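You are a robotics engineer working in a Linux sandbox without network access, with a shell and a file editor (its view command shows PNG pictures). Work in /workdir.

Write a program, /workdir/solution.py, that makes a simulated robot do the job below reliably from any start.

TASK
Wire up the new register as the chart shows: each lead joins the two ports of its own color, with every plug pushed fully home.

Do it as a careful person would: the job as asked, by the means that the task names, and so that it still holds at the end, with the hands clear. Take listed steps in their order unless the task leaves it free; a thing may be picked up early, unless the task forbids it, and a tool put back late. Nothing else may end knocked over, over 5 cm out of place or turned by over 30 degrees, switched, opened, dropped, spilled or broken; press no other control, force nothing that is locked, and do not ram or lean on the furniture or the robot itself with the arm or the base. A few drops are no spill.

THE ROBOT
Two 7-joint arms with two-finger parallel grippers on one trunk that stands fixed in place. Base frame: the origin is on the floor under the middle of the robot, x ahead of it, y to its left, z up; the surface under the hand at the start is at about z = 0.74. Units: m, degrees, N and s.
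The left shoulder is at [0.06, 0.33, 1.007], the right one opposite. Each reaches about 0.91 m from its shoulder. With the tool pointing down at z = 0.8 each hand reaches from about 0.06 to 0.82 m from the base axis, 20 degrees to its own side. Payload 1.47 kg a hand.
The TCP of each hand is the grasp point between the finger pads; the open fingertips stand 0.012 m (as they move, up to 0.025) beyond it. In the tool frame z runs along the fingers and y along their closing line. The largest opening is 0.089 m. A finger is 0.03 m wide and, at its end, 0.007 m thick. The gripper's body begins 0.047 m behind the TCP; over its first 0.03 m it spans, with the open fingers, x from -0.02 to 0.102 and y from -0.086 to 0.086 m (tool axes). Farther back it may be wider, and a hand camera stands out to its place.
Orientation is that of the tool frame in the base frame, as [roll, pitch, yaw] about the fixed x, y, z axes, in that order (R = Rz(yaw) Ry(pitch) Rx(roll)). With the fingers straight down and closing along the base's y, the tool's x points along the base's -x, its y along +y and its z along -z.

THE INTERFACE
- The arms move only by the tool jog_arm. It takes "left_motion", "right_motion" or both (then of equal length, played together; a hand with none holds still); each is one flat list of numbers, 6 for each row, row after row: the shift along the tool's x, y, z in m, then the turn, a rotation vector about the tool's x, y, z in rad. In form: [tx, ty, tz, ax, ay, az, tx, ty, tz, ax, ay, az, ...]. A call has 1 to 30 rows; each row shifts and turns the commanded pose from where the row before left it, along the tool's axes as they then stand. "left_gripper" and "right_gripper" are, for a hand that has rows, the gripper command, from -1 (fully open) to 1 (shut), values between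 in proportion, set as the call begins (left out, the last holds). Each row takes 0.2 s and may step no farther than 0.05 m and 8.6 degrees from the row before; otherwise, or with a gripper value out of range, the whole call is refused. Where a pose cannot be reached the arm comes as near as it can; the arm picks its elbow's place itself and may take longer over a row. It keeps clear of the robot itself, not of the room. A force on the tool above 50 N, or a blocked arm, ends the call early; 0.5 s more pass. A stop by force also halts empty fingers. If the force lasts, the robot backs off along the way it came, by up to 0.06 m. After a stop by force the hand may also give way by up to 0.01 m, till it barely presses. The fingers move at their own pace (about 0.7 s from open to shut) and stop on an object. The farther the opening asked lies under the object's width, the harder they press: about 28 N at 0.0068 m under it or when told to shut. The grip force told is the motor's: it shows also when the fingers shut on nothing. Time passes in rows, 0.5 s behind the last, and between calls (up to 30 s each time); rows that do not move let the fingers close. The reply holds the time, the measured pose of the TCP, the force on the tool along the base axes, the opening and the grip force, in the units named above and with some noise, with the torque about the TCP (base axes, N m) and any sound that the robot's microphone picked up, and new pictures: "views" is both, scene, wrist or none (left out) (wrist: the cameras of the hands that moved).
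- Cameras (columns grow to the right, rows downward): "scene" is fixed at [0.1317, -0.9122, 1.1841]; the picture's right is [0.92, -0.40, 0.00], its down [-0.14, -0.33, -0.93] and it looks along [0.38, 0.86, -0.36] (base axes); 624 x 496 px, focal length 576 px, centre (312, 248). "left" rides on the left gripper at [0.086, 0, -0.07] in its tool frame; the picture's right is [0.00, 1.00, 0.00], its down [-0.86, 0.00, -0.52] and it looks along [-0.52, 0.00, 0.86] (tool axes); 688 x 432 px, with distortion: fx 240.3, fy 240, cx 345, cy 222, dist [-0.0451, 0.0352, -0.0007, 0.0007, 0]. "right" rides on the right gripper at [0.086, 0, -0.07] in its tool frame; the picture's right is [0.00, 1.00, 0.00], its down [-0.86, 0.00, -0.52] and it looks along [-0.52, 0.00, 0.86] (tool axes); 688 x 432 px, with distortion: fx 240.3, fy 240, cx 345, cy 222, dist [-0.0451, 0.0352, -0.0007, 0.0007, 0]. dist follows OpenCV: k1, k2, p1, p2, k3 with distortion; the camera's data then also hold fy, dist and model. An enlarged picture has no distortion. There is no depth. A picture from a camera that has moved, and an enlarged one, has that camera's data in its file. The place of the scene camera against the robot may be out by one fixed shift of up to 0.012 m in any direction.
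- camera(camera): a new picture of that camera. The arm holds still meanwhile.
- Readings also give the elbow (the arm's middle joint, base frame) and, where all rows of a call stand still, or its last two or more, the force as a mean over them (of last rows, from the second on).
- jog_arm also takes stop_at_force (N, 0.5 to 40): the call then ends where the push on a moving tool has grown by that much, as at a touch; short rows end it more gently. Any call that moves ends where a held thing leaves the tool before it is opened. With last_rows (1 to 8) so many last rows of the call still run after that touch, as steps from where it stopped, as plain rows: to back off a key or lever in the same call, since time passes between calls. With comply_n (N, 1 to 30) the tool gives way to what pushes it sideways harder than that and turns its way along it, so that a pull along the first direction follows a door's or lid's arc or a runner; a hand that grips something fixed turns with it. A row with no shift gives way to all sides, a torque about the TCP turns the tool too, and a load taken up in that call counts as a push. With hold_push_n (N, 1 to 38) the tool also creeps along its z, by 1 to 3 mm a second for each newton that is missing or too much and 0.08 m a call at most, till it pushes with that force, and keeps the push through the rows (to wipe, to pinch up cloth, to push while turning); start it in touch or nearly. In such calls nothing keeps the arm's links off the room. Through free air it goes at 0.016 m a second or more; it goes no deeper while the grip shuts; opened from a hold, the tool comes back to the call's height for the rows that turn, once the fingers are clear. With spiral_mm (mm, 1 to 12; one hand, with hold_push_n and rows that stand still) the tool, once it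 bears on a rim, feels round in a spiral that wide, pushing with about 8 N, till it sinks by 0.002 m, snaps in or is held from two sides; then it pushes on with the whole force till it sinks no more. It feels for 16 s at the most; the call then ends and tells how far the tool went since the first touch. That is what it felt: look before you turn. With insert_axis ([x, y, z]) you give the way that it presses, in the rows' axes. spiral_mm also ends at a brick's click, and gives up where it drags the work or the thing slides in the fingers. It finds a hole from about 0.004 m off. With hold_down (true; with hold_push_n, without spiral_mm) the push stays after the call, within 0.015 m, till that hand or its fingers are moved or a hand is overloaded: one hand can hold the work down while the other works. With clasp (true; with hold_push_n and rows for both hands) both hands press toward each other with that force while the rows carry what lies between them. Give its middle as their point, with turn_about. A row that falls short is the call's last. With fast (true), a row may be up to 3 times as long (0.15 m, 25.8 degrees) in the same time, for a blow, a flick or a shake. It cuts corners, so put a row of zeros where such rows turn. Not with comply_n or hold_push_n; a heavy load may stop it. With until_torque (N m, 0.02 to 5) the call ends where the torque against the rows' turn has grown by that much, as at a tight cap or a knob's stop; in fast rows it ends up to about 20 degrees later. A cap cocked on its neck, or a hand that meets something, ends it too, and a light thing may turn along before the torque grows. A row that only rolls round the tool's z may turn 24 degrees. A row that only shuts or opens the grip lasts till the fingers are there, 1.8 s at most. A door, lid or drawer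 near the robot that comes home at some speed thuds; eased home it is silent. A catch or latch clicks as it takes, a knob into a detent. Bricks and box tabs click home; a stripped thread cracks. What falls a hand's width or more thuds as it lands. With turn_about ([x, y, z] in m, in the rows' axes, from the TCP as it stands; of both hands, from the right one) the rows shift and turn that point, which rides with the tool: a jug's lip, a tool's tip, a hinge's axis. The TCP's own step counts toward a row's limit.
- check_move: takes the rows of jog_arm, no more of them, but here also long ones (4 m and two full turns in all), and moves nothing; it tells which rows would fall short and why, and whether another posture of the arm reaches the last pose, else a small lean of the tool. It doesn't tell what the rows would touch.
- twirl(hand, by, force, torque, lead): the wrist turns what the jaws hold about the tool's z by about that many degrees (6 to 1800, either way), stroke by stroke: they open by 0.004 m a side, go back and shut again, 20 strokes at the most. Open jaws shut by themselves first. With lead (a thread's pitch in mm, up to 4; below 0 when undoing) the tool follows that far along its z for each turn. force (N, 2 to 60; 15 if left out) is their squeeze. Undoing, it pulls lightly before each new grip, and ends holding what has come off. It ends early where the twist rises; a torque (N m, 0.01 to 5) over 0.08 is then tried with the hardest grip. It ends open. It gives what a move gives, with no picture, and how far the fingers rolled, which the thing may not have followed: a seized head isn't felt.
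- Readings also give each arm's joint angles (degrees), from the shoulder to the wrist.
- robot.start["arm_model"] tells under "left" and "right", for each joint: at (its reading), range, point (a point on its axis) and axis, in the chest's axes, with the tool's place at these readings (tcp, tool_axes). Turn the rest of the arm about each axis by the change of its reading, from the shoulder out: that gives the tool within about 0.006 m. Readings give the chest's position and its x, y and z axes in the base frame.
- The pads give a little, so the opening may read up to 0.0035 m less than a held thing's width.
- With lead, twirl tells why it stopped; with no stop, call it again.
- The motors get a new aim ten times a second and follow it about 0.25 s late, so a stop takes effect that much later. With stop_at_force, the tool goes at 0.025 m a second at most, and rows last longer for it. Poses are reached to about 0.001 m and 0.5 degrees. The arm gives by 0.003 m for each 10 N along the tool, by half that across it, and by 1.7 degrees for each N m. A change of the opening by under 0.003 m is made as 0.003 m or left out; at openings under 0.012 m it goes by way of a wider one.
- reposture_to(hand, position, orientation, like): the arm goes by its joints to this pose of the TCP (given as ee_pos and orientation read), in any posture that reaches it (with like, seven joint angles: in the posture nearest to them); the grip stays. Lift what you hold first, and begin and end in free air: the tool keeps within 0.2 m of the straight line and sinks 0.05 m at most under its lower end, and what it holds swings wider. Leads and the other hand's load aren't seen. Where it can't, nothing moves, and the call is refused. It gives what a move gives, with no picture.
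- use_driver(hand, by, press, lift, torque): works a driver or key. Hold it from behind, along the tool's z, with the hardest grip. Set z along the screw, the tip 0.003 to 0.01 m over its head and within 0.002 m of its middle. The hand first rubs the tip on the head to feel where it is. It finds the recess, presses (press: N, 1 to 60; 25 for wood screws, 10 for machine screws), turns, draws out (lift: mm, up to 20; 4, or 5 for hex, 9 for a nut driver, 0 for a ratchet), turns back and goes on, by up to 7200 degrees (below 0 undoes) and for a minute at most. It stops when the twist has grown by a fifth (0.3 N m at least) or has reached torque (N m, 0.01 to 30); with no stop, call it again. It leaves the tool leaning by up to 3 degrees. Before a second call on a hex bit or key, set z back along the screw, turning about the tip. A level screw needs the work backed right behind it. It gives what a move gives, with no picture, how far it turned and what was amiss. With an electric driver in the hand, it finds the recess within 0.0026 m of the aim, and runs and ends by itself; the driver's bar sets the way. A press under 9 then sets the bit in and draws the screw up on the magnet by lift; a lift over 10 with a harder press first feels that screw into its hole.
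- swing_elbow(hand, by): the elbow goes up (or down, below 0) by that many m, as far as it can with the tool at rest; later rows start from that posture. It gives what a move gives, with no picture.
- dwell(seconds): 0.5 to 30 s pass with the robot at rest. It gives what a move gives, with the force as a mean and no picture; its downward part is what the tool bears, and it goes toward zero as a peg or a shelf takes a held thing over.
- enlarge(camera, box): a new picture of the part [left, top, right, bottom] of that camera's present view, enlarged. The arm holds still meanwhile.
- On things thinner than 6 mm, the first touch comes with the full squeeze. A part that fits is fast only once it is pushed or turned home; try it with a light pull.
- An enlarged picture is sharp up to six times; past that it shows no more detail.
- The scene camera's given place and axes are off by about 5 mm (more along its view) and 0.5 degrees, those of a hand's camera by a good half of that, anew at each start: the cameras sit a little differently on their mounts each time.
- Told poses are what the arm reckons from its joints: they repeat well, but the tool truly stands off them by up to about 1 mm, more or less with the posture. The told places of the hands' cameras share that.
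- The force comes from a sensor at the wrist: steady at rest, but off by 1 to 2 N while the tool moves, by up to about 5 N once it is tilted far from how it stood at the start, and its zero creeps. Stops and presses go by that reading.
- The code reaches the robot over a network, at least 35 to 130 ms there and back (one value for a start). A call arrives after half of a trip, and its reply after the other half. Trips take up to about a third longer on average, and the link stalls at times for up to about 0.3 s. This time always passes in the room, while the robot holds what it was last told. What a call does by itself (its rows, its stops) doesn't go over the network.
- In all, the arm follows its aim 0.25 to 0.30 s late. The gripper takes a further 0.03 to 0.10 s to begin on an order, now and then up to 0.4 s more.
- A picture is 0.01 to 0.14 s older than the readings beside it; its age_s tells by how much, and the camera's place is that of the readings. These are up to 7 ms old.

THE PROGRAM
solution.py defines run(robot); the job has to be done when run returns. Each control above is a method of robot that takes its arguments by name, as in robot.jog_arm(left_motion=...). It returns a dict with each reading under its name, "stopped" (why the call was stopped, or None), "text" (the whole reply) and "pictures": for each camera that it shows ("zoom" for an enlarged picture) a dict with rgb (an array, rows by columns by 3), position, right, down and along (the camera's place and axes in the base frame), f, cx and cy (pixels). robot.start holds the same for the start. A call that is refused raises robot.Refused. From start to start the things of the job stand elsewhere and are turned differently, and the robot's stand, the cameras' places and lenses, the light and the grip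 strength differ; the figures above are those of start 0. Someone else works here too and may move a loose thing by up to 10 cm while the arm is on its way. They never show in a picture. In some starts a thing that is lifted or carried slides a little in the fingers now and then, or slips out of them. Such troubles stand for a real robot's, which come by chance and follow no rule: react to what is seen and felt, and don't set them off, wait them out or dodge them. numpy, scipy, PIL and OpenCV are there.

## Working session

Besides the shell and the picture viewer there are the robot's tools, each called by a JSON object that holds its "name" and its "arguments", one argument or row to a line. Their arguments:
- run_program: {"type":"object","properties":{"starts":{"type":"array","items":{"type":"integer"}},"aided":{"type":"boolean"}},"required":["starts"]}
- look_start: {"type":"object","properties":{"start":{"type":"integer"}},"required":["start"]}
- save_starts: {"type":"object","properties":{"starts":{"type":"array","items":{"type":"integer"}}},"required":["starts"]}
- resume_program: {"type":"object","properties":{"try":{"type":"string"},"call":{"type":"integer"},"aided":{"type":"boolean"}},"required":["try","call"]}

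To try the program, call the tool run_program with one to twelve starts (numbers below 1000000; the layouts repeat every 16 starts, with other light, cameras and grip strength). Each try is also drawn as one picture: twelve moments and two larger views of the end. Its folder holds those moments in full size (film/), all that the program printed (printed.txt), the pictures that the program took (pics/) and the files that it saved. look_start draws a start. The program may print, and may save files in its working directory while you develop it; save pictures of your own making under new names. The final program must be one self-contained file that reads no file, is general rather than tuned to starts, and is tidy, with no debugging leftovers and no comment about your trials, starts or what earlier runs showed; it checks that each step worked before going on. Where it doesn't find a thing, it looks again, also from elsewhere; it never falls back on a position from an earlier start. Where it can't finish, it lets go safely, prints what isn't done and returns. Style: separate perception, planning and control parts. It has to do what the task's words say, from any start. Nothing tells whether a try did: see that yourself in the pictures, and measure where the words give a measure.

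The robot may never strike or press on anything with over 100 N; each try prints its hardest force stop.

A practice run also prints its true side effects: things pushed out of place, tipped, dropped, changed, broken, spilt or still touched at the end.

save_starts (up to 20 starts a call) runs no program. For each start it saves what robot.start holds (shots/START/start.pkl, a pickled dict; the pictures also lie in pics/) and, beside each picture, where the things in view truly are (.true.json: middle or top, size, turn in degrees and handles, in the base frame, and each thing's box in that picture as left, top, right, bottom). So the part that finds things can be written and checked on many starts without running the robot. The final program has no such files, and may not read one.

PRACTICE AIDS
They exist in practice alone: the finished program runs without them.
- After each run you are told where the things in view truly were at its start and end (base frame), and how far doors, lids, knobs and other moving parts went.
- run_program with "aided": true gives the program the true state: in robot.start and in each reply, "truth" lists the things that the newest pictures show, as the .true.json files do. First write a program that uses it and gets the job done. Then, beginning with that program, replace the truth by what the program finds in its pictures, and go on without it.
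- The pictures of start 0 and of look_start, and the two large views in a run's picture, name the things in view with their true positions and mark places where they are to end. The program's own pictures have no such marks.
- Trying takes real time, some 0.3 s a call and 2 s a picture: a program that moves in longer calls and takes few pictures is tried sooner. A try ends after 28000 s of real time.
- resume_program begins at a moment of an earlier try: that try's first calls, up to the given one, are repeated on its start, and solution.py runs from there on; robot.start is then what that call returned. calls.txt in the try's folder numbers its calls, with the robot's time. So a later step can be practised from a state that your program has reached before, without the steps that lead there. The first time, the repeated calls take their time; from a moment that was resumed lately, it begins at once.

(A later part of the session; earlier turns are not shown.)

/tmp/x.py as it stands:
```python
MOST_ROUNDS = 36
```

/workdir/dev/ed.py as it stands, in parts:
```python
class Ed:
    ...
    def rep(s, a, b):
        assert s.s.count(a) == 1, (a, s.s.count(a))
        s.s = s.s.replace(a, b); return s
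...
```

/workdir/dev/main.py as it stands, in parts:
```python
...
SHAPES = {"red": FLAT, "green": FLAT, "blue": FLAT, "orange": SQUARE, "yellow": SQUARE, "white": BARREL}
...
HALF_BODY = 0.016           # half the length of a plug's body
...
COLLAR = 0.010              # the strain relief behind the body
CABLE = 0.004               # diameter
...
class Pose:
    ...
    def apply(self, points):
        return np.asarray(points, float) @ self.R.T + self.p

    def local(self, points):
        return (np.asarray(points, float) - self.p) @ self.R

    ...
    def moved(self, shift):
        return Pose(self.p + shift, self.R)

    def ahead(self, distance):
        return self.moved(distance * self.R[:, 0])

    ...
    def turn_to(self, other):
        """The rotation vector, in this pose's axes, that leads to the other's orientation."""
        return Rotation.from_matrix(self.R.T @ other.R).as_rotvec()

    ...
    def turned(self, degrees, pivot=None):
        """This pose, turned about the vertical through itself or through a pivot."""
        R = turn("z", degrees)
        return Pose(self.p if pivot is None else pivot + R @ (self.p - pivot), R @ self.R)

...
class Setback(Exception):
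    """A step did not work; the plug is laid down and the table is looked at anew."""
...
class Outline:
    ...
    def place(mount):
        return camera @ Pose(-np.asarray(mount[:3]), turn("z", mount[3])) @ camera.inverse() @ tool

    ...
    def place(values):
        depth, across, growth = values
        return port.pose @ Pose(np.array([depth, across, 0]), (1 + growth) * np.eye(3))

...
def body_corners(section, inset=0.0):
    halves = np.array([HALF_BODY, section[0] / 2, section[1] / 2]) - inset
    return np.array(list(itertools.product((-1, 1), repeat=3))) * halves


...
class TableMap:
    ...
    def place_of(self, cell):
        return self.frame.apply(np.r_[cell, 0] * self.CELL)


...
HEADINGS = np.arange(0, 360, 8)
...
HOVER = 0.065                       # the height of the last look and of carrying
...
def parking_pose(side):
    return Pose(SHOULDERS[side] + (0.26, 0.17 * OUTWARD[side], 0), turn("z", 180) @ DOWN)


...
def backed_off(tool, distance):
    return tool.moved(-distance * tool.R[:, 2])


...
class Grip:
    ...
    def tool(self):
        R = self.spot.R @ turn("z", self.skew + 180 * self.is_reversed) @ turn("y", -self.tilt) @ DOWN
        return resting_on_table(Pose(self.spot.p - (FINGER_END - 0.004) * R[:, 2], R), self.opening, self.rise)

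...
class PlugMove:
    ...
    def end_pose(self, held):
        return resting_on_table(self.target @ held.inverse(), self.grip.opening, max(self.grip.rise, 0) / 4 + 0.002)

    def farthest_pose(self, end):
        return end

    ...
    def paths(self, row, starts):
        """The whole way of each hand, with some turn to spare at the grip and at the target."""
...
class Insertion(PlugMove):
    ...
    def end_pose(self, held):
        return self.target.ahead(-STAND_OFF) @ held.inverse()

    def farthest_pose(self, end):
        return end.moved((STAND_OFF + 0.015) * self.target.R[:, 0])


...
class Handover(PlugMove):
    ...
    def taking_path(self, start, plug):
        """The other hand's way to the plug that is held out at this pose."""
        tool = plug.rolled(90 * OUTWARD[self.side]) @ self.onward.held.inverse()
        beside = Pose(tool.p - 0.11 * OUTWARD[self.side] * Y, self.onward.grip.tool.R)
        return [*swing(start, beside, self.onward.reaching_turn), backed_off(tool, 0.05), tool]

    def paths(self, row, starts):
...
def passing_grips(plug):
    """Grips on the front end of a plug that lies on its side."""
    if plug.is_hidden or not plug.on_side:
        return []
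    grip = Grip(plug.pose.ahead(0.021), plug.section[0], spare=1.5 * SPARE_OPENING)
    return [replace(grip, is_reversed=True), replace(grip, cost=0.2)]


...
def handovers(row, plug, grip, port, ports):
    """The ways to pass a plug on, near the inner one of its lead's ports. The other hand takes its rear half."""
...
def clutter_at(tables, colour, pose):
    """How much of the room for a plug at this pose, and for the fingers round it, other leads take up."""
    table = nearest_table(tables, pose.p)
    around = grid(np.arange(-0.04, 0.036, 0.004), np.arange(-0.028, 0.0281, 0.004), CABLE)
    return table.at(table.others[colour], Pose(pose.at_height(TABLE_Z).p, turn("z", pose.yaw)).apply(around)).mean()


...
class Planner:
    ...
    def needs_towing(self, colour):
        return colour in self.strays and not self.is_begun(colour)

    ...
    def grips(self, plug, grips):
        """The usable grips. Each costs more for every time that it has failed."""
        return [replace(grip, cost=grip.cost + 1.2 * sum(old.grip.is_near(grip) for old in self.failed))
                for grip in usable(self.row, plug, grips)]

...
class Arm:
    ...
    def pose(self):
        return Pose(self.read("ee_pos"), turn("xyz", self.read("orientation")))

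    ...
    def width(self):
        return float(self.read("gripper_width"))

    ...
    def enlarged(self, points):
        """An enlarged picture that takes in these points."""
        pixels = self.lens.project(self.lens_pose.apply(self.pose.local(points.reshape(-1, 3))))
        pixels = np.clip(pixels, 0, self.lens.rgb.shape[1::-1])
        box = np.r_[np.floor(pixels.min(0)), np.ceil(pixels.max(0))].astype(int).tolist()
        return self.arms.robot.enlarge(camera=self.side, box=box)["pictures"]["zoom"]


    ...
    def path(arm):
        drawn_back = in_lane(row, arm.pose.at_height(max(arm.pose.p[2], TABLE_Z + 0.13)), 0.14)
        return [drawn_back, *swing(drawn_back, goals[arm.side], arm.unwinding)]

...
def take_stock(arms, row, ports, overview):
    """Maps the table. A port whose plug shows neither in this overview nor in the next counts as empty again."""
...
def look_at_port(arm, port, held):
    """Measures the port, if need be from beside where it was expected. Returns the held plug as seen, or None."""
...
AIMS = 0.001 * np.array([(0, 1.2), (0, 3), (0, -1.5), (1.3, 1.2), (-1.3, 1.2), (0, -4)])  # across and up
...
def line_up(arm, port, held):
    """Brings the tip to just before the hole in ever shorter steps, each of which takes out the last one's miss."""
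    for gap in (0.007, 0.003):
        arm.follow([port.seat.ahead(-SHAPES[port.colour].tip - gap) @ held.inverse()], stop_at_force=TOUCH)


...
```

```bash
cd /workdir && cat -n src/30_plugs.py
```

```text
     1	
     2	
     3	# ----------------------------------------------------------------------------
     4	# Perception: plugs and cables
     5	# ----------------------------------------------------------------------------
     6	
     7	def body_corners(section, inset=0.0):
     8	    halves = np.array([HALF_BODY, section[0] / 2, section[1] / 2]) - inset
     9	    return np.array(list(itertools.product((-1, 1), repeat=3))) * halves
    10	
    11	
    12	def body_outline(view, pose, section):
    13	    """The silhouette of a plug's rounded body from this view, but for where its collar hides it."""
    14	    corners = body_corners(section, BODY_ROUNDING)
    15	    hull = corners[cv2.convexHull(view.project(pose.apply(corners)).astype(np.float32), returnPoints=False).ravel()]
    16	    sides = list(zip(hull, np.roll(hull, -1, axis=0)))
    17	    outline = Outline([(start, end, (0, 0, 0)) for start, end in sides], BODY_ROUNDING, spacing=0.0007)
    18	    behind = np.linspace(-HALF_BODY, -HALF_BODY - 2 * COLLAR, 30)[:, None] * X
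    19	    collar = view.project(pose.apply(behind))
    20	    distance = np.linalg.norm(outline.pixels(view, pose)[0][:, None] - collar, axis=2).min(1)
    21	    return outline.part(distance > 0.0043 * view.focal[0] / view.depth(pose.p))
    22	
    23	
    24	class TableMap:
    25	    """One view laid out on the table, a millimetre a cell, with the places of each colour."""
    26	
    27	    CELL = 0.001
    28	    LEVEL = 0.005
    29	    OVERHANG = 0.045
    30	
    31	    def __init__(self, view, row, ports):
    32	        self.view = view
    33	        depth, half_length = TABLE_DEPTH + self.OVERHANG, TABLE_HALF_LENGTH - 0.005
    34	        self.frame = row @ Pose(np.array([-depth, -half_length, self.LEVEL]))
    35	        cells = grid(np.arange(0, depth, self.CELL), np.arange(0, 2 * half_length, self.CELL))
    36	        pixels = view.project(self.frame.apply(cells))
    37	        rgb = sample(view.rgb, pixels)
    38	        brightness = rgb.mean(2)
    39	        self.seen = view.shows(pixels)
    40	        self.grey = np.median(brightness[self.seen]) if self.seen.any() else 1.0
    41	        self.seen &= rgb.max(2) > 0.45 * self.grey
    42	        plain = self.seen & (np.ptp(rgb, axis=2) < 0.2 * brightness)
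    43	        filled = np.where(plain, np.maximum(brightness, 0.85 * self.grey), self.grey)
    44	        grey = cv2.medianBlur(np.clip(filled, 1, 255).astype(np.uint8), 61).astype(np.float32)
    45	        self.masks = {colour: mask * self.seen for colour, mask in colour_masks(rgb, grey).items()}
    46	        self.masks["white"][:round(self.OVERHANG / self.CELL) + 2] = 0  # the floor
    47	        self.masks["white"][-14:] = 0  # the devices' shiny feet
    48	        self.range = np.linalg.norm(self.frame.apply(cells) - view.origin, axis=2) + ~self.seen
    49	        self.row, self.seated = row, [port for port in ports if port.filled]
    50	        self.loose = np.ones(self.seen.shape, bool)
    51	        for port in self.seated:
    52	            self.loose &= ~self.body_mask(port.seat, (FLAT.width, SQUARE.height), 0.005)
    53	
    54	    @functools.cached_property
    55	    def clutter(self):
    56	        return np.max(list(self.masks.values()), axis=0)
    57	
    58	    @functools.cached_property
    59	    def bodies(self):
    60	        """The places of all that is much thicker than a cable."""
    61	        return cv2.morphologyEx(self.clutter, cv2.MORPH_OPEN, cv2.getStructuringElement(cv2.MORPH_ELLIPSE, (11, 11)))
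    62	
    63	    @functools.cached_property
    64	    def others(self):
    65	        """For each colour, the places of all the others."""
    66	        return {colour: np.max([self.masks[name] for name in SHAPES if name != colour], axis=0) for colour in SHAPES}
    67	
    68	    def cells(self, points):
    69	        """The map's (column, row) where the view shows these points."""
    70	        rays = points - self.view.origin
    71	        reach = (self.frame.p[2] - self.view.origin[2]) / rays[..., 2:]
    72	        return self.frame.local(self.view.origin + reach * rays)[..., 1::-1] / self.CELL
    73	
    74	    def body_mask(self, pose, section, margin):
    75	        """The cells that a plug's body, grown by a margin, covers in the view."""
    76	        corners = self.cells(pose.apply(body_corners(section, -margin))).round().astype(np.int32)
    77	        return cv2.fillConvexPoly(np.zeros(self.seen.shape, np.uint8), cv2.convexHull(corners), 1) > 0
    78	
    79	    def at(self, layer, points):
    80	        cells = self.cells(points)
    81	        return ndimage.map_coordinates(layer, [cells[..., 1], cells[..., 0]], order=0)
    82	
    83	    def share(self, layer, points):
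    84	        return np.mean(self.at(layer, points) > 0.5)
    85	
    86	    def is_at_seated_plug(self, points):
    87	        places = [port.pose.local(points) for port in self.seated]
    88	        return any(np.any((place[..., 0] > -2 * HALF_BODY - COLLAR) & (np.abs(place[..., 1]) < 0.011)) for place in places)
    89	
    90	    def overhung(self, points, colour):
    91	        """The share of these points that other leads pass over, on their way down from their ports."""
    92	        depth = -self.row.local(points)[..., :1]
    93	        raised = points * (1, 1, 0) + (PORT_Z - (PORT_Z - TABLE_Z) * ramp(depth, 0.04, 0.14)) * Z
    94	        layers = [self.at(self.masks[port.colour], raised) for port in self.seated if port.colour != colour]
    95	        return np.mean((np.max(layers, axis=0) > 0.5) & (depth[..., 0] < 0.125)) if layers else 0.0
    96	
    97	    def place_of(self, cell):
    98	        return self.frame.apply(np.r_[cell, 0] * self.CELL)
    99	
   100	
   101	def map_table(views, row, ports):
   102	    """The maps of two views, each filled in where the other one sees much better."""
   103	    tables = [TableMap(view, row, ports) for view in views]
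   104	    for table, other in zip(tables, tables[::-1]):
   105	        for colour, mask in table.masks.items():
   106	            np.copyto(mask, other.masks[colour], where=other.range < table.range - 0.12)
   107	    return tables
   108	
   109	
   110	def nearest_table(tables, point):
   111	    return min(tables, key=lambda table: np.linalg.norm(table.view.origin - point))
   112	
   113	
   114	def plug_template(width, heading):
   115	    """Weights for a plug's own colour, 2 mm a cell: for it on the body and the tail, against it all round."""
   116	    cells = Pose(np.zeros(3), turn("z", heading)).local(grid(*[(np.arange(86) - 42.5) * TableMap.CELL] * 2))
   117	    along, across = cells[..., 0], np.abs(cells[..., 1])
   118	    body = (np.abs(along) < HALF_BODY - 0.001) & (across < width / 2 - 0.001)
   119	    tail = (along < -HALF_BODY - 0.003) & (along > -0.040) & (across < 0.0022)
   120	    nose = (along > HALF_BODY + 0.006) & (along < 0.040) & (across < 0.004)
   121	    flank = (np.abs(along) < HALF_BODY + 0.012) & (across > width / 2 + 0.002) & (across < width / 2 + 0.008)
   122	    shoulder = (np.abs(np.abs(along) - HALF_BODY - 0.007) < 0.004) & (across > 0.005) & (across < width / 2 + 0.002)
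   123	    inside = body / body.sum() + 0.5 * tail / tail.sum()
   124	    outside = 0.4 * nose / nose.sum() + 0.6 * flank / flank.sum() + 0.5 * shoulder / shoulder.sum()
   125	    return 4 * halved(inside), 4 * halved(outside)
   126	
   127	
   128	def halved(layer):
   129	    return cv2.resize(layer.astype(np.float32), None, fx=0.5, fy=0.5, interpolation=cv2.INTER_AREA)
   130	
   131	
   132	HEADINGS = np.arange(0, 360, 8)
   133	TEMPLATES = {shape: [plug_template(shape.width, heading) for heading in HEADINGS] for shape in (FLAT, SQUARE, BARREL)}
   134	
   135	
   136	def match_plug(table, colour, own, allowed, cell):
   137	    """The score and the pose of the best fit of a plug near this cell of the map."""
   138	    search, reach = 16, 16 + 43
   139	    window = tuple(slice(index, index + 2 * reach) for index in cell)
   140	    own, allowed = (halved(np.pad(layer, reach)[window]) for layer in (own, allowed))
   141	    scores = np.array([cv2.matchTemplate(allowed, inside, cv2.TM_CCORR) - cv2.matchTemplate(own, outside, cv2.TM_CCORR)
   142	                       for inside, outside in TEMPLATES[SHAPES[colour]]])
   143	    k, *shift = np.unravel_index(np.argmax(scores), scores.shape)
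   144	    return scores.max(), Pose(table.place_of(cell + 2 * np.array(shift) - search - 0.5), table.frame.turned(HEADINGS[k]).R)
   145	
   146	
   147	def plug_candidates(table, colour):
   148	    """Scores and rough poses of what looks like a loose plug of this colour, even if a cable crosses it."""
   149	    own = table.masks[colour] * table.loose
   150	    allowed = np.maximum(own, 0.6 * table.others[colour])
   151	    thick = cv2.GaussianBlur(own, (0, 0), 4.0)
   152	    peaks = np.argwhere((thick == cv2.dilate(thick, np.ones((21, 21)))) & (thick > 0.62) & table.seen)
   153	    peaks = sorted(peaks, key=lambda cell: -thick[tuple(cell)])
   154	    spots = [cell for k, cell in enumerate(peaks) if all(np.linalg.norm(cell - other) > 8 for other in peaks[:k])]
   155	    return [match_plug(table, colour, own, allowed, cell) for cell in spots[:10]]
   156	
   157	
   158	def refine_plug(table, colour, rough):
   159	    """Fits the body's silhouette, lying flat and lying on its side. Returns the better plug, or None."""
   160	    view, shade = table.view, colour_shade(table.view, colour)
   161	    scale = view.focal[0] / view.depth(rough.p)
   162	    fits = []
   163	    for on_side in (False,) if SHAPES[colour].is_round else (False, True):
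   164	        section = Plug(colour, rough, on_side).section
   165	        rest = rough.at_height(TABLE_Z + section[1] / 2)
   166	        rest = Pose(view.on_plane(view.project(rough.p), rest.p, Z)[0], rough.R)
   167	
   168	        def place(values):
   169	            return rest @ Pose(np.r_[values[:2], 0], turn("z", values[2]))
   170	
   171	        outline = body_outline(view, rest, section)
   172	        reaches = np.maximum(np.array([0.004, 0.002, 0.001]) * scale, 2)
   173	        values, _ = fit_outline(view, shade, outline, place, (0.004, 0.004, 8), reaches)
   174	        offsets, _ = edge_offsets(shade, *outline.pixels(view, place(values)), reaches[1])
   175	        misfit = np.mean(np.minimum(np.abs(offsets) / scale, 0.002)) + 0.0002 * on_side
   176	        fits.append((misfit, Plug(colour, place(values), on_side, table)))
   177	    misfit, plug = min(fits, key=lambda fit: fit[0])
   178	    return plug if misfit < 0.0014 and plug.pose.gap_to(rough)[0] < 0.015 else None
   179	
   180	
   181	def find_plugs(tables, colour, wanted):
   182	    """At most so many loose plugs of one colour: the surest ones, each from the nearest view."""
   183	    sightings = [(score - np.linalg.norm(pose.p - table.view.origin), pose, table)
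   184	                 for table in tables for score, pose in plug_candidates(table, colour) if score > 1.02]
   185	    plugs = []
   186	    for _, pose, table in sorted(sightings, key=lambda sighting: -sighting[0]):
   187	        if len(plugs) < wanted and all(lie_apart(pose, table, plug) for plug in plugs):
   188	            plug = refine_plug(table, colour, pose)
   189	            if plug:
   190	                plug.cable = trace_cable(table, colour, plug.pose.ahead(-HALF_BODY - COLLAR))
   191	                plugs.append(plug)
   192	    return plugs
   193	
   194	
   195	def lie_apart(pose, table, plug):
   196	    """Whether a sighting is another plug than this one. Two views put the same plug a little apart."""
   197	    along, across, _ = np.abs(plug.pose.local(pose.p))
   198	    return along > 0.024 or across > (0.011 if table is plug.table else 0.016)
   199	
   200	
   201	CABLE_STEP = 0.006
   202	
   203	
   204	def trace_cable(table, colour, start):
   205	    """Follows a cable backward from a pose on it, also under other cables. Points are CABLE_STEP apart."""
   206	    allowed = np.maximum(table.masks[colour], 0.4 * table.others[colour])
   207	    points, heading = [start.at_height(TABLE_Z + CABLE / 2).p], start.yaw + 180
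   208	    bends, last_seen = np.arange(-40, 41, 4), 1
   209	    while len(points) < min(LEAD_LENGTH / CABLE_STEP, last_seen + 8):
   210	        angles = np.radians(heading + bends)
   211	        ways = np.c_[np.cos(angles), np.sin(angles), np.zeros(len(angles))]
   212	        probes = points[-1] + ways[:, None] * np.linspace(0.003, 0.014, 8)[:, None]
   213	        scores = table.at(allowed, probes).mean(1)
   214	        best = np.argmax(ndimage.gaussian_filter1d(scores, 1.2) - 0.15 * (bends / 40) ** 2)
   215	        if scores[best] < 0.25:
   216	            break
   217	        heading += bends[best]
   218	        points.append(points[-1] + CABLE_STEP * ways[best])
   219	        if table.at(table.masks[colour], points[-1][None])[0] > 0.3:
   220	            last_seen = len(points)
   221	    return centred(table, colour, np.array(points[:last_seen]))
   222	
   223	
   224	def centred(table, colour, cable):
   225	    """The traced points, each moved across to the cable's middle."""
   226	    if len(cable) < 3:
   227	        return cable
   228	    normals = np.cross(Z, np.gradient(cable, axis=0))
   229	    normals /= np.linalg.norm(normals, axis=1, keepdims=True)
   230	    offsets = np.linspace(-0.006, 0.006, 13)
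   231	    weights = table.at(table.masks[colour], cable[:, None] + normals[:, None] * offsets[:, None])
   232	    return cable + normals * (weights @ offsets / (weights.sum(1) + 0.5))[:, None]
   233	
   234	
   235	def sag(cable, index, span):
   236	    """From a point of a cable to the middle of the chord that reaches so many points to either side."""
   237	    return (cable[index - span] + cable[index + span]) / 2 - cable[index]
   238	
   239	
   240	def bend_index(cable):
   241	    """Where a traced cable bends most about its middle; if no bend shows, where its middle would be."""
   242	    sags = {index: np.linalg.norm(sag(cable, index, 5)) for index in range(26, min(len(cable) - 5, 52))}
   243	    return max((index for index in sags if sags[index] > 0.009), key=sags.get, default=40)
   244	
   245	
   246	def bend_of(plug):
   247	    """The bend of a plug's lead, or the nearest point to it that shows."""
   248	    return plug.cable[min(bend_index(plug.cable), len(plug.cable) - 1)]
   249	
   250	
   251	def covered_length(plug):
   252	    """How much of a plug's cable lies under other leads."""
   253	    steps = np.arange(0, len(plug.cable) - 1, 0.125)
   254	    points = np.stack([np.interp(steps, np.arange(len(plug.cable)), column) for column in plug.cable.T], 1)
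   255	    table = plug.table
   256	    is_covered = table.at(table.others[plug.colour], points) > table.at(table.masks[plug.colour], points) + 0.3
   257	    return is_covered.sum() * CABLE_STEP / 8
   258	
   259	
   260	@functools.lru_cache(2)
   261	def surroundings(plug):
   262	    """Maps of the other leads, and of all leads but for the plug itself. Its shiny tip is not taken for the white one."""
   263	    table = plug.table
   264	    body, tip = (table.body_mask(plug.pose.ahead(shift), plug.section, 0.002) for shift in (0, SHAPES[plug.colour].tip))
   265	    foreign = np.where(tip & (table.masks["white"] > 0.3), 0, table.others[plug.colour])
   266	    return foreign, np.where(body | tip, foreign, table.clutter)
   267	
   268	
   269	def rests_on_cable(plug):
   270	    """Whether another lead shows on both sides of a plug or its collar, but not on top."""
   271	    along = np.arange(-HALF_BODY - COLLAR - 0.002, HALF_BODY, 0.001)
   272	    beside = plug.section[0] / 2 + np.array([0.003, 0.004, 0.005])
   273	    left, top, right = (plug.table.at(surroundings(plug)[0], plug.pose.apply(grid(along, across))).mean(1).max()
   274	                        for across in (beside, (-0.001, 0, 0.001), -beside))
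   275	    return min(left, right) > 0.5 > top
   276	
   277	
   278	def cable_pose(cable, index):
   279	    """The pose on a traced cable at one of its points, heading for its first."""
   280	    return Pose(cable[index], turn("z", azimuth(cable[max(index - 2, 0)] - cable[index + 2])))
   281	
   282	
   283	def cable_through(table, colour, place):
   284	    """The pose on a straight piece of cable that runs through this place, or None."""
   285	    piece = grid(np.linspace(-0.015, 0.015, 16), (-0.0012, 0, 0.0012))
   286	    poses = [Pose(place, turn("z", degrees)) for degrees in range(0, 180, 4)]
   287	    scores = table.at(table.masks[colour], np.array([pose.apply(piece) for pose in poses])).mean((1, 2))
   288	    return poses[np.argmax(scores)] if scores.max() > 0.6 else None
   289	
   290	
   291	def piece_shift(table, colour, piece):
   292	    """The least shift, if possible across it, that puts these points of a cable onto it in this map; or None."""
   293	    shifts = grid(*[np.arange(-0.03, 0.0301, 0.001)] * 2).reshape(-1, 3)
   294	    matches = table.at(cv2.GaussianBlur(table.masks[colour], (0, 0), 1.5), shifts[:, None] + piece).mean(1)
   295	    best = np.argmax(matches - 6 * np.linalg.norm(shifts, axis=1) - 15 * np.abs(shifts @ unit(piece[-1] - piece[0])))
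   296	    return shifts[best] if matches[best] > 0.4 else None
   297	
   298	
   299	def hidden_plugs(tables, colour, known):
   300	    """Plugs at those ends of the longest piece of a lead's cable that lie at none of the known points."""
   301	    traces = [(np.zeros((0, 3)), None)]
   302	    for table in tables:
   303	        cells = np.argwhere(ndimage.binary_erosion(table.masks[colour] * table.loose > 0.6))
   304	        for cell in cells[::len(cells) // 5 + 1]:
   305	            seed = cable_through(table, colour, table.place_of(cell))
   306	            if seed:
   307	                halves = trace_cable(table, colour, seed), trace_cable(table, colour, seed.turned(180))
   308	                traces.append((np.vstack([halves[0][::-1], halves[1][1:]]), table))
   309	    cable, table = max(traces, key=lambda trace: len(trace[0]))
   310	    ends = [Plug(colour, cable_pose(way, 4).ahead(0.026), False, table, way[4:], True)
   311	            for way in (cable, cable[::-1]) if len(cable) > 15]
   312	    gaps = [min((np.linalg.norm((end.pose.p - point)[:2]) for point in known), default=1) for end in ends]
   313	    return [ends[k] for k in np.argsort(gaps)[::-1] if gaps[k] > 0.04]
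   314	
   315	
   316	def loose_plugs(tables, ports):
   317	    """The plugs that are still to be plugged in."""
   318	    plugs = []
   319	    for colour in SHAPES:
   320	        own = [port for port in ports if port.colour == colour]
   321	        wanted = sum(not port.filled for port in own)
   322	        found = find_plugs(tables, colour, wanted) if wanted else []
   323	        if wanted and not found:
   324	            found = hidden_plugs(tables, colour, [port.seat.p for port in own if port.filled])[:wanted]
   325	        plugs += found
   326	    return plugs
   327	
   328	
   329	def holds_plug(tables, port):
   330	    """Whether the nearest view shows a plug of the port's colour in it."""
   331	    table = nearest_table(tables, port.pose.p)
   332	    back = grid(np.linspace(-0.013, -0.003, 6), np.linspace(-0.003, 0.003, 4), SHAPES[port.colour].height / 2)
   333	    rgb = sample(table.view.rgb, table.view.project(port.seat.apply(back)))
   334	    return colour_masks(rgb, table.grey)[port.colour].mean() > 0.3
   335	
   336	
   337	def displaced(shape, along, across, pitch, widening=0.0):
   338	    """A plug's pose against the level one, if it has slid and lay on the table with one end raised."""
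   339	    underside = np.array([(0.001 - HALF_BODY, 0, -shape.height / 2), (HALF_BODY - 0.001, 0, -shape.height / 2),
   340	                          (HALF_BODY + shape.tip, 0, 0.0012 - shape.rim[1] / 2)])
   341	    R = turn("y", pitch)
   342	    return Pose(np.array([along, across, -(underside @ R[2]).min() - shape.height / 2]), R * (1, 1 + widening, 1))
   343	
   344	
   345	def slide_and_pitch(view, colour, expected):
   346	    """Roughly how far a held plug has slid and how far its nose dips, from the corners of its body."""
   347	    shape, shade = SHAPES[colour], colour_shade(view, colour)
   348	    x, y, z = body_corners((shape.width, shape.height), BODY_ROUNDING)[-1]
   349	    spans = [(1, 0.003, y)] if colour == "white" else [(1, 0.0069, 0.0076), (-1, 0.005, y)]
   350	    corners = Outline([((end * x, side * inner, end * z), (end * x, side * outer, end * z), (0, 0, 0))
   351	                       for end, inner, outer in spans for side in (1, -1)], BODY_ROUNDING)
   352	    if colour != "white":
   353	        top = expected.apply(grid(np.linspace(-0.01, 0, 5), np.linspace(-y, y, 5), shape.height / 2))
   354	        shade = ramp(shade / np.percentile(sample(shade, view.project(top)), 75), 0.25, 0.7).astype(np.float32)
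   355	        masks = colour_masks(view.rgb, np.percentile(view.rgb, 90))
   356	        shade[ndimage.maximum_filter(sum(masks[other] for other in HUES if other != colour), 3) > 0.9] = np.nan
   357	
   358	    def contrast(trial):
   359	        pixels, normals = corners.pixels(view, expected @ displaced(shape, trial[0], 0, trial[1]))
   360	        pairs = sample(shade, pixels[:, None] + np.array([-5, -2, 2, 5])[:, None] * normals[:, None])
   361	        return np.nansum(pairs @ (1, 1, -1, -1)) * (0.85 if trial[1] else 1) * (1 - 10 * abs(trial[0]))
   362	
   363	    pitches = (0,) if colour == "white" else range(-6, 28, 2)
   364	    return max(itertools.product(np.arange(-0.017, 0.0101, 0.0005), pitches), key=contrast)
   365	
   366	
   367	def measure_held_plug(view, colour, expected):
   368	    """The pose of the plug between the fingers, or None."""
   369	    shape = SHAPES[colour]
   370	    along, pitch = slide_and_pitch(view, colour, expected)
   371	
   372	    def place(values):
   373	        return expected @ displaced(shape, *values + (along, 0, pitch, 0))
   374	
   375	    outline = body_outline(view, place(np.zeros(4)), (shape.width, shape.height))
   376	    spread = (0.002, 0.0005, 3 if pitch else 0.3, 0.05)
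   377	    values, found = fit_outline(view, colour_shade(view, colour), outline, place, spread, (4, 3, 2))
   378	    return place(values * (1, 1, 1, 0)) if found.mean() > 0.4 else None
```

```bash
cd /workdir && cat dev/ed.py dev/build.sh dev/debug.py | head -150
```

```text
class Ed:
    def __init__(s, name): s.path = f'/workdir/src/{name}.py'; s.s = open(s.path).read()
    def cut(s, a, b, new=''):
        assert s.s.count(a) >= 1, a
        i = s.s.index(a); j = s.s.index(b, i) if b else len(s.s)
        s.s = s.s[:i] + new + s.s[j:]; return s
    def rep(s, a, b):
        assert s.s.count(a) == 1, (a, s.s.count(a))
        s.s = s.s.replace(a, b); return s
    def __enter__(s): return s
    def __exit__(s, t, *a):
        if t is None: open(s.path, 'w').write(s.s)
#!/bin/bash
# build.sh [clean] [extra file]
cd /workdir
if [ "$1" = clean ]; then cat src/*.py > solution.py; else cat src/*.py dev/debug.py $1 > solution.py; fi
python -c "import solution" && rm -rf __pycache__ && wc -l solution.py


# ======================= DEBUG WRAPPER (development only) =======================
import pickle, time, traceback
def LOG(*a):
    with open('log.txt', 'a') as f: print(*a, file=f)
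def _r(v, n=1, k=1): return np.round(np.asarray(v, float) * k, n).tolist()
def _ps(p): return 'None' if p is None else f"{_r(p.p, 1, 1000)} {_r(Rotation.from_matrix(p.R).as_euler('xyz', degrees=True))}"
class _Robot:
    def __init__(s, r): s.r, s.start, s.Refused, s.n, s.clock = r, r.start, r.Refused, 0, 0
    def __getattr__(s, name):
        def call(**kw):
            t0 = time.time()
            try: out = getattr(s.r, name)(**kw)
            except s.r.Refused as e:
                LOG('   REFUSED', name, e); raise
            s.n += 1; s.clock = out.get('clock', s.clock); s.truth = out.get('truth')
            opts = {k: (round(v, 3) if isinstance(v, float) else v) for k, v in kw.items() if 'motion' not in k}
            if name == 'check_move': LOG(f'   #{s.n} check', out['text'][:170].replace('\n', ' | '), f'{time.time()-t0:.1f}s')
            elif name in ('camera', 'enlarge'): LOG(f'   #{s.n} {name}', opts, [p['rgb'].shape for p in out['pictures'].values()])
            else:
                sides = [c for c in SIDES if c + '_motion' in kw or kw.get('hand') == c] or list(SIDES)
                rows = len(kw.get(sides[0] + '_motion', [])) // 6
                LOG(f'   #{s.n} t{s.clock} {name[:3]}{rows}', *(f"{c[0].upper()} {_r(out[c+'_ee_pos'],1,1000)} {_r(out[c+'_orientation'])} F{_r(out[c+'_wrist_force'])} w{out[c+'_gripper_width']*1000:.1f}" + (f" q{_r(out[c+'_joint angles'],0)}" if rows != 1 else '') for c in sides), opts or '', out.get('heard', ''), out['stopped'] or '')
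            return out
        return call
_DUMP = []
def _trace(name, show, dump=None):
    f = globals()[name]
    def g(*a, **k):
        t0 = time.process_time()
        try: out = f(*a, **k)
        except Setback as e:
            LOG(f'{name}: SETBACK {e}'); raise
        LOG(f'{name}:', show(out, *a), f'({time.process_time()-t0:.1f}s)')
        if dump: _DUMP.append(('easy' if name == 'look_over_table' else name, _R.n, dump(out, *a))); pickle.dump(_DUMP, open('dump.pkl', 'wb'))
        return out
    globals()[name] = g
def _pp(p): return (p.pose.p, p.pose.R)
def _pl(p): return f"{p.colour}{_r(p.pose.p[:2],0,1000)}h{p.pose.yaw:.0f}{'SIDE' if p.on_side else ''}{'HIDDEN' if p.is_hidden else ''}"
def _job(j): return 'None' if j is None else f"{j.side} {_pl(j.plug)} {'CABLE' if j.grip.is_on_cable else 'body'}{_r(j.grip.spot.p[:2],0,1000)} t{j.grip.tilt:.0f}{' rev' if j.grip.is_reversed else ''} e{j.grip.entry*1000:.0f} c{j.grip.cost:.2f} -> {type(j).__name__} {_r(j.target.p[:2],0,1000)}h{j.target.yaw:.0f} turns {j.reaching_turn:.0f} {j.carrying_turn:.0f} cost {j.cost:.2f}"
_trace('camera_mount', lambda o, *a: (_r(o[0][:3], 1, 1000), _r(o[0][3], 2), _r(o[1], 2)))
_trace('survey', lambda o, a: None if o is None else (_ps(o[1]), [(p.colour, _r(p.pose.p[:2], 1, 1000)) for p in o[0]]),
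       lambda o, a: dict(row=(o[1].p, o[1].R), ports=[(p.colour, *_pp(p)) for p in o[0]], cal={c: (m.mount, m.gains) for c, m in a.arm.items()}))
_trace('loose_plugs', lambda o, t, ports: ' '.join(map(_pl, o)) + ' filled ' + ' '.join(f'{p.colour[0]}{int(p.filled)}{int(holds_plug(t, p))}' for p in ports if p.filled or holds_plug(t, p)),
       lambda o, t, ports: dict(filled=[p.filled for p in ports], plugs=[(p.colour, *_pp(p), p.on_side, p.cable) for p in o]))
choose_job = Planner.choose; _trace('choose_job', lambda o, *a: _job(o)); Planner.choose = choose_job
_trace('look_at_grip', lambda o, arm, row, ports, j: _pl(o.plug) + f' obs {obstruction(o.plug, o.grip):.2f} moved ' + _ps(j.grip.spot.inverse() @ o.grip.spot))
_trace('take_hold', lambda o, arm, j: f'entry {j.grip.entry*1000:.0f} w {arm.width} z {arm.pose.p[2]} ' + _ps(o))
_trace('measure_held_plug', lambda o, v, c, e: _ps(o and e.inverse() @ o), lambda o, v, c, e: dict(colour=c, expected=(e.p, e.R), out=o and (o.p, o.R)))
_trace('measure_port', lambda o, v, p, g: _ps(o and p.pose.inverse() @ o) + ' at ' + _ps(o), lambda o, v, p, g: dict(colour=p.colour, port=_pp(p), out=o and (o.p, o.R)))
_trace('push_home', lambda o, arm, port, held, *a: f'{o} {port.colour} tip {_r(tip_in_port(arm, port, held)[0], 1, 1000)}')
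_trace('look_over_table', lambda o, *a: '', lambda o, arms, *a: {c: m.easy_posture for c, m in arms.arm.items()})
_trace('do_job', lambda o, *a: 'OK')
_run = run
def run(robot):
    global _R
    _R = _Robot(robot)
    try: _run(_R)
    except Exception:
        LOG(traceback.format_exc()); print(traceback.format_exc()[-600:])
    print('clock', _R.clock, 'calls', _R.n)
_look_held = look_at_held_plug
def _true(colour, p):
    T = [t for t in (_R.truth or []) if 'plug' in t['name'] and colour in t['name']]
    return sorted(T, key=lambda t: np.linalg.norm(np.array(t['centre']) - p))[:1]
def look_at_held_plug(arm, colour, held, *places):
    out = _look_held(arm, colour, held, *places)
    LOG('held_truth:', [(t['centre'], t['tilt'], t['foot_top_z']) for t in _true(colour, (arm.pose @ held).p)])
    return out
```

```bash
cd /workdir && cat > /tmp/e.py <<'EOF'
import sys; sys.path.insert(0,'dev')
from ed import Ed
with Ed('50_control') as e:
    e.rep('''def carry(arm, row, job, held):
''','''def check_hold(arm, width):
    if arm.has_lost(width):
        raise Setback("it slipped out of the fingers")


def carry(arm, row, job, held):
''')
    e.rep('''    if arm.width < width - 0.002:
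        raise Setback("it slipped out of the fingers")
    if arm.pose''','''    check_hold(arm, width)
    if arm.pose''')
    e.rep('''    def follow(self, path, opening=None, **options):
        return self.arms.follow(''','''    def has_lost(self, width):
        """Whether the fingers have shut farther since they held something of this width."""
        return self.width < width - 0.002

    def follow(self, path, opening=None, **options):
        return self.arms.follow(''')
    e.rep("or self.width < width - 0.002 or gaps[-1]", "or self.has_lost(width) or gaps[-1]")
    e.rep('''    rest, touched = arm.force, None
''','''    rest, width, touched = arm.force, arm.width, None
''')
    e.rep('''> SHAPES[port.colour].tip + 0.005:
''','''> SHAPES[port.colour].tip + 0.005 or arm.has_lost(width):
''')
    e.rep('''    for across, up in AIMS:
        seen = look_at_port(arm, port, as_gripped)
''','''    width = arm.width
    for across, up in AIMS:
        seen = look_at_port(arm, port, as_gripped)
''')
    e.rep('''        line_up(arm, aim, held)
        if push_home''','''        line_up(arm, aim, held)
        check_hold(arm, width)
        if push_home''')
    e.rep('''        if has_turned or not seen:
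''','''        check_hold(arm, width)
        if has_turned or not seen:
''')
    e.rep('''MOST_ROUNDS = 45''','''MOST_ROUNDS = 70''')
    e.rep('''    for _ in range(MOST_ROUNDS):
        tables = take_stock(arms, row, ports, fruitless)
        if all(port.filled for port in ports):
''','''    for rounds in itertools.count():
        tables = take_stock(arms, row, ports, fruitless)
        if all(port.filled for port in ports) or rounds == MOST_ROUNDS:
''')
    e.rep('''            orientation = Rotation.from_matrix(goals[side].R).as_euler("xyz", degrees=True)
            try:
                arms.readings = arms.robot.reposture_to(hand=side, position=goals[side].p.tolist(),
                                                        orientation=orientation.tolist(), like=arm.easy_posture.tolist())
            except arms.robot.Refused:
                arm.follow([goals[side]])
''','''            arm.reposture(goals[side])
''')
    e.rep('''    def set_opening(self, opening):
''','''    def reposture(self, pose):
        """Goes to a pose, if possible in the arm's usual posture."""
        orientation = Rotation.from_matrix(pose.R).as_euler("xyz", degrees=True).tolist()
        try:
            self.arms.readings = self.arms.robot.reposture_to(
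                hand=self.side, position=pose.p.tolist(), orientation=orientation, like=self.easy_posture.tolist())
        except self.arms.robot.Refused:
            self.follow([pose])

    def set_opening(self, opening):
''')
    e.rep('''            grip.rise, grip.spare = max(grip.rise, CABLE + 0.0005), 0.005 if isinstance(job, Insertion) else grip.spare
''','''            grip.rise = max(grip.rise, CABLE + 0.0005)
            grip.spare = 0.005 if isinstance(job, Insertion) else grip.spare
''')
    e.rep('''    view = arm.view(arm.enlarged(np.vstack([expected.ahead(-0.003).apply(body_corners((0.02, 0.014), -0.009)), *places])))
''','''    round_the_plug = expected.ahead(-0.003).apply(body_corners((0.02, 0.014), -0.009))
    view = arm.view(arm.enlarged(np.vstack([round_the_plug, *places])))
''')
with Ed('00_head') as e:
    e.rep('''        return Pose(self.p + share * (other.p - self.p), self.R @ Rotation.from_rotvec(share * self.turn_to(other)).as_matrix())
''','''        part_turn = Rotation.from_rotvec(share * self.turn_to(other)).as_matrix()
        return Pose(self.p + share * (other.p - self.p), self.R @ part_turn)
''')
    e.rep('''A plug that is covered, out of reach or badly turned is first moved to a better place.
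''','''A plug that is covered, out of reach or badly turned is first moved to a better place, a lead that
lies far from its ports is towed out from under the others, and a plug that lies on its side is
passed to the other hand. Whatever goes wrong, the plug is laid down and the table is looked at anew.
''')
with Ed('30_plugs') as e:
    e.rep('''        places = [port.pose.local(points) for port in self.seated]
        return any(np.any((place[..., 0] > -2 * HALF_BODY - COLLAR) & (np.abs(place[..., 1]) < 0.011)) for place in places)
''','''        places = [port.pose.local(points).T for port in self.seated]
        return any(np.any((x > -2 * HALF_BODY - COLLAR) & (np.abs(y) < 0.011)) for x, y, _ in places)
''')
    e.rep('''    return scores.max(), Pose(table.place_of(cell + 2 * np.array(shift) - search - 0.5), table.frame.turned(HEADINGS[k]).R)
''','''    middle = table.place_of(cell + 2 * np.array(shift) - search - 0.5)
    return scores.max(), Pose(middle, table.frame.turned(HEADINGS[k]).R)
''')
    e.rep('''    """Maps of the other leads, and of all leads but for the plug itself. Its shiny tip is not taken for the white one."""
''','''    """Maps of the other leads, and of all leads but for the plug itself. Its shiny tip does not count as white."""
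''')
with Ed('40_plan') as e:
    e.rep('''        giving, end, parking = super().paths(row, starts)[self.side], self.end_pose(self.held), parking_pose(self.onward.side)
        *approach, tool = self.taking_path(parking, end @ self.held)
        onward = self.onward.end_pose(self.onward.held)
        return {self.side: [*giving, end, backed_off(end, 0.1), Pose(parking_pose(self.side).p, self.grip.tool.R)],
                self.onward.side: [*[parking] * (len(giving) - len(approach)), *approach, *[tool] * 3,
                                   tool.moved(HOVER * Z), onward.moved(2 * HOVER * Z), self.onward.farthest_pose(onward)]}
''','''        giving, end = super().paths(row, starts)[self.side], self.end_pose(self.held)
        leaving = [end, backed_off(end, 0.1), Pose(parking_pose(self.side).p, self.grip.tool.R)]
        parking, at_port = parking_pose(self.onward.side), self.onward.end_pose(self.onward.held)
        *approach, tool = self.taking_path(parking, end @ self.held)
        taking = [parking] * (len(giving) - len(approach)) + approach + [tool] * len(leaving)
        plugging = [tool.moved(HOVER * Z), at_port.moved(2 * HOVER * Z), self.onward.farthest_pose(at_port)]
        return {self.side: giving + leaving, self.onward.side: taking + plugging}
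''')
    e.rep('''    """The way of a cable whose plug hangs over the table's edge: up and in, far enough to bring the plug onto the table."""
''','''    """The way of a cable whose plug hangs over the table's edge: up and in, to bring the plug onto the table."""
''')
    e.rep('''    return min(places - pose.p, key=lambda shift: 12 * clutter_at(tables, colour, pose.moved(shift)) + 4 * np.linalg.norm(shift))
''','''    return min(places - pose.p, key=lambda way: 3 * clutter_at(tables, colour, pose.moved(way)) + np.linalg.norm(way))
''')
    e.rep('''        return [(grip.cost, handovers(self.row, plug, grip, port, self.ports)) for grip in self.grips(plug, passing_grips(plug))]
''','''        for grip in self.grips(plug, passing_grips(plug)):
            yield grip.cost, handovers(self.row, plug, grip, port, self.ports)
''')
    e.rep('''        if plug.colour in self.strays:
            return cost + (14 - 4 * (self.strays[plug.colour] == max(self.strays.values())) if self.needs_towing(plug.colour) else 6)
''','''        if self.needs_towing(plug.colour):
            return cost + (10 if self.strays[plug.colour] == max(self.strays.values()) else 14)
        if plug.colour in self.strays:
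            return cost + 6
''')
EOF
python /tmp/e.py && dev/build.sh /tmp/x.py && awk 'length > 120 {print FILENAME": "FNR": "length}' src/*.py; cat /tmp/x.py; cat dev/res.py
```

```text
2164 solution.py
MOST_ROUNDS = 36
"""res.py run:call:rounds ... [extra.py] : builds solution.py so that it goes on from those calls of earlier tries."""
import sys, pickle, base64, subprocess, numpy as np
st = pickle.load(open('/workdir/shots/0/start.pkl', 'rb'))
st = {k: v for k, v in st.items() if k not in ('text', 'truth')}
st['pictures'] = {c: {k: v for k, v in p.items() if k != 'rgb'} for c, p in st['pictures'].items()}
B, extra = {}, ''
for a in sys.argv[1:]:
    if a.endswith('.py'): extra += open(a).read(); continue
    run, call, rounds = a.split(':'); run = run.replace('_', '_start')
    D = pickle.load(open(f'/workdir/runs/{run}/dump.pkl', 'rb'))
    S = [d for k, n, d in D if k == 'survey'][0]
    filled = [d for k, n, d in D if k == 'loose_plugs' and n <= int(call) + 3][-1]['filled']
    B[run.split('start')[1]] = S, filled, ([d for k, n, d in D if k == 'easy'] or [{}])[0], int(rounds)
blob = base64.b64encode(pickle.dumps((B, st))).decode()
open('/tmp/resume.py', 'w').write(f'''
import base64, os, re
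def _resume(robot):
    global MOST_ROUNDS
    B, st = pickle.loads(base64.b64decode("{blob}"))
    S, filled, easy, MOST_ROUNDS = B[re.search(r'start(\\d+)', os.getcwd()).group(1)]
    for p in st['pictures'].values(): p['rgb'] = np.zeros((432, 688, 3), 'u1')
    now, robot.start = robot.start, st
    arms = Arms(robot); arms.readings = robot.dwell(seconds=0.5)
    for c, m in arms.arm.items(): m.mount, m.gains = np.r_[S['cal'][c][0], 0][:4], S['cal'][c][1]; m.easy_posture = easy.get(c)
    row = Pose(*S['row']); ports = [Port(c, Pose(p, R), f) for (c, p, R), f in zip(S['ports'], filled)]
    _DUMP.append(('survey', 0, S)); _DUMP.append(('easy', 0, easy))
    return arms, row, ports
def _run(robot):
    arms, row, ports = _resume(robot)
    wire_up(arms, row, ports)
    print('open ports', [p.colour for p in ports if not p.filled])
''' + extra)
subprocess.run(['/workdir/dev/build.sh', '/tmp/resume.py'])
```

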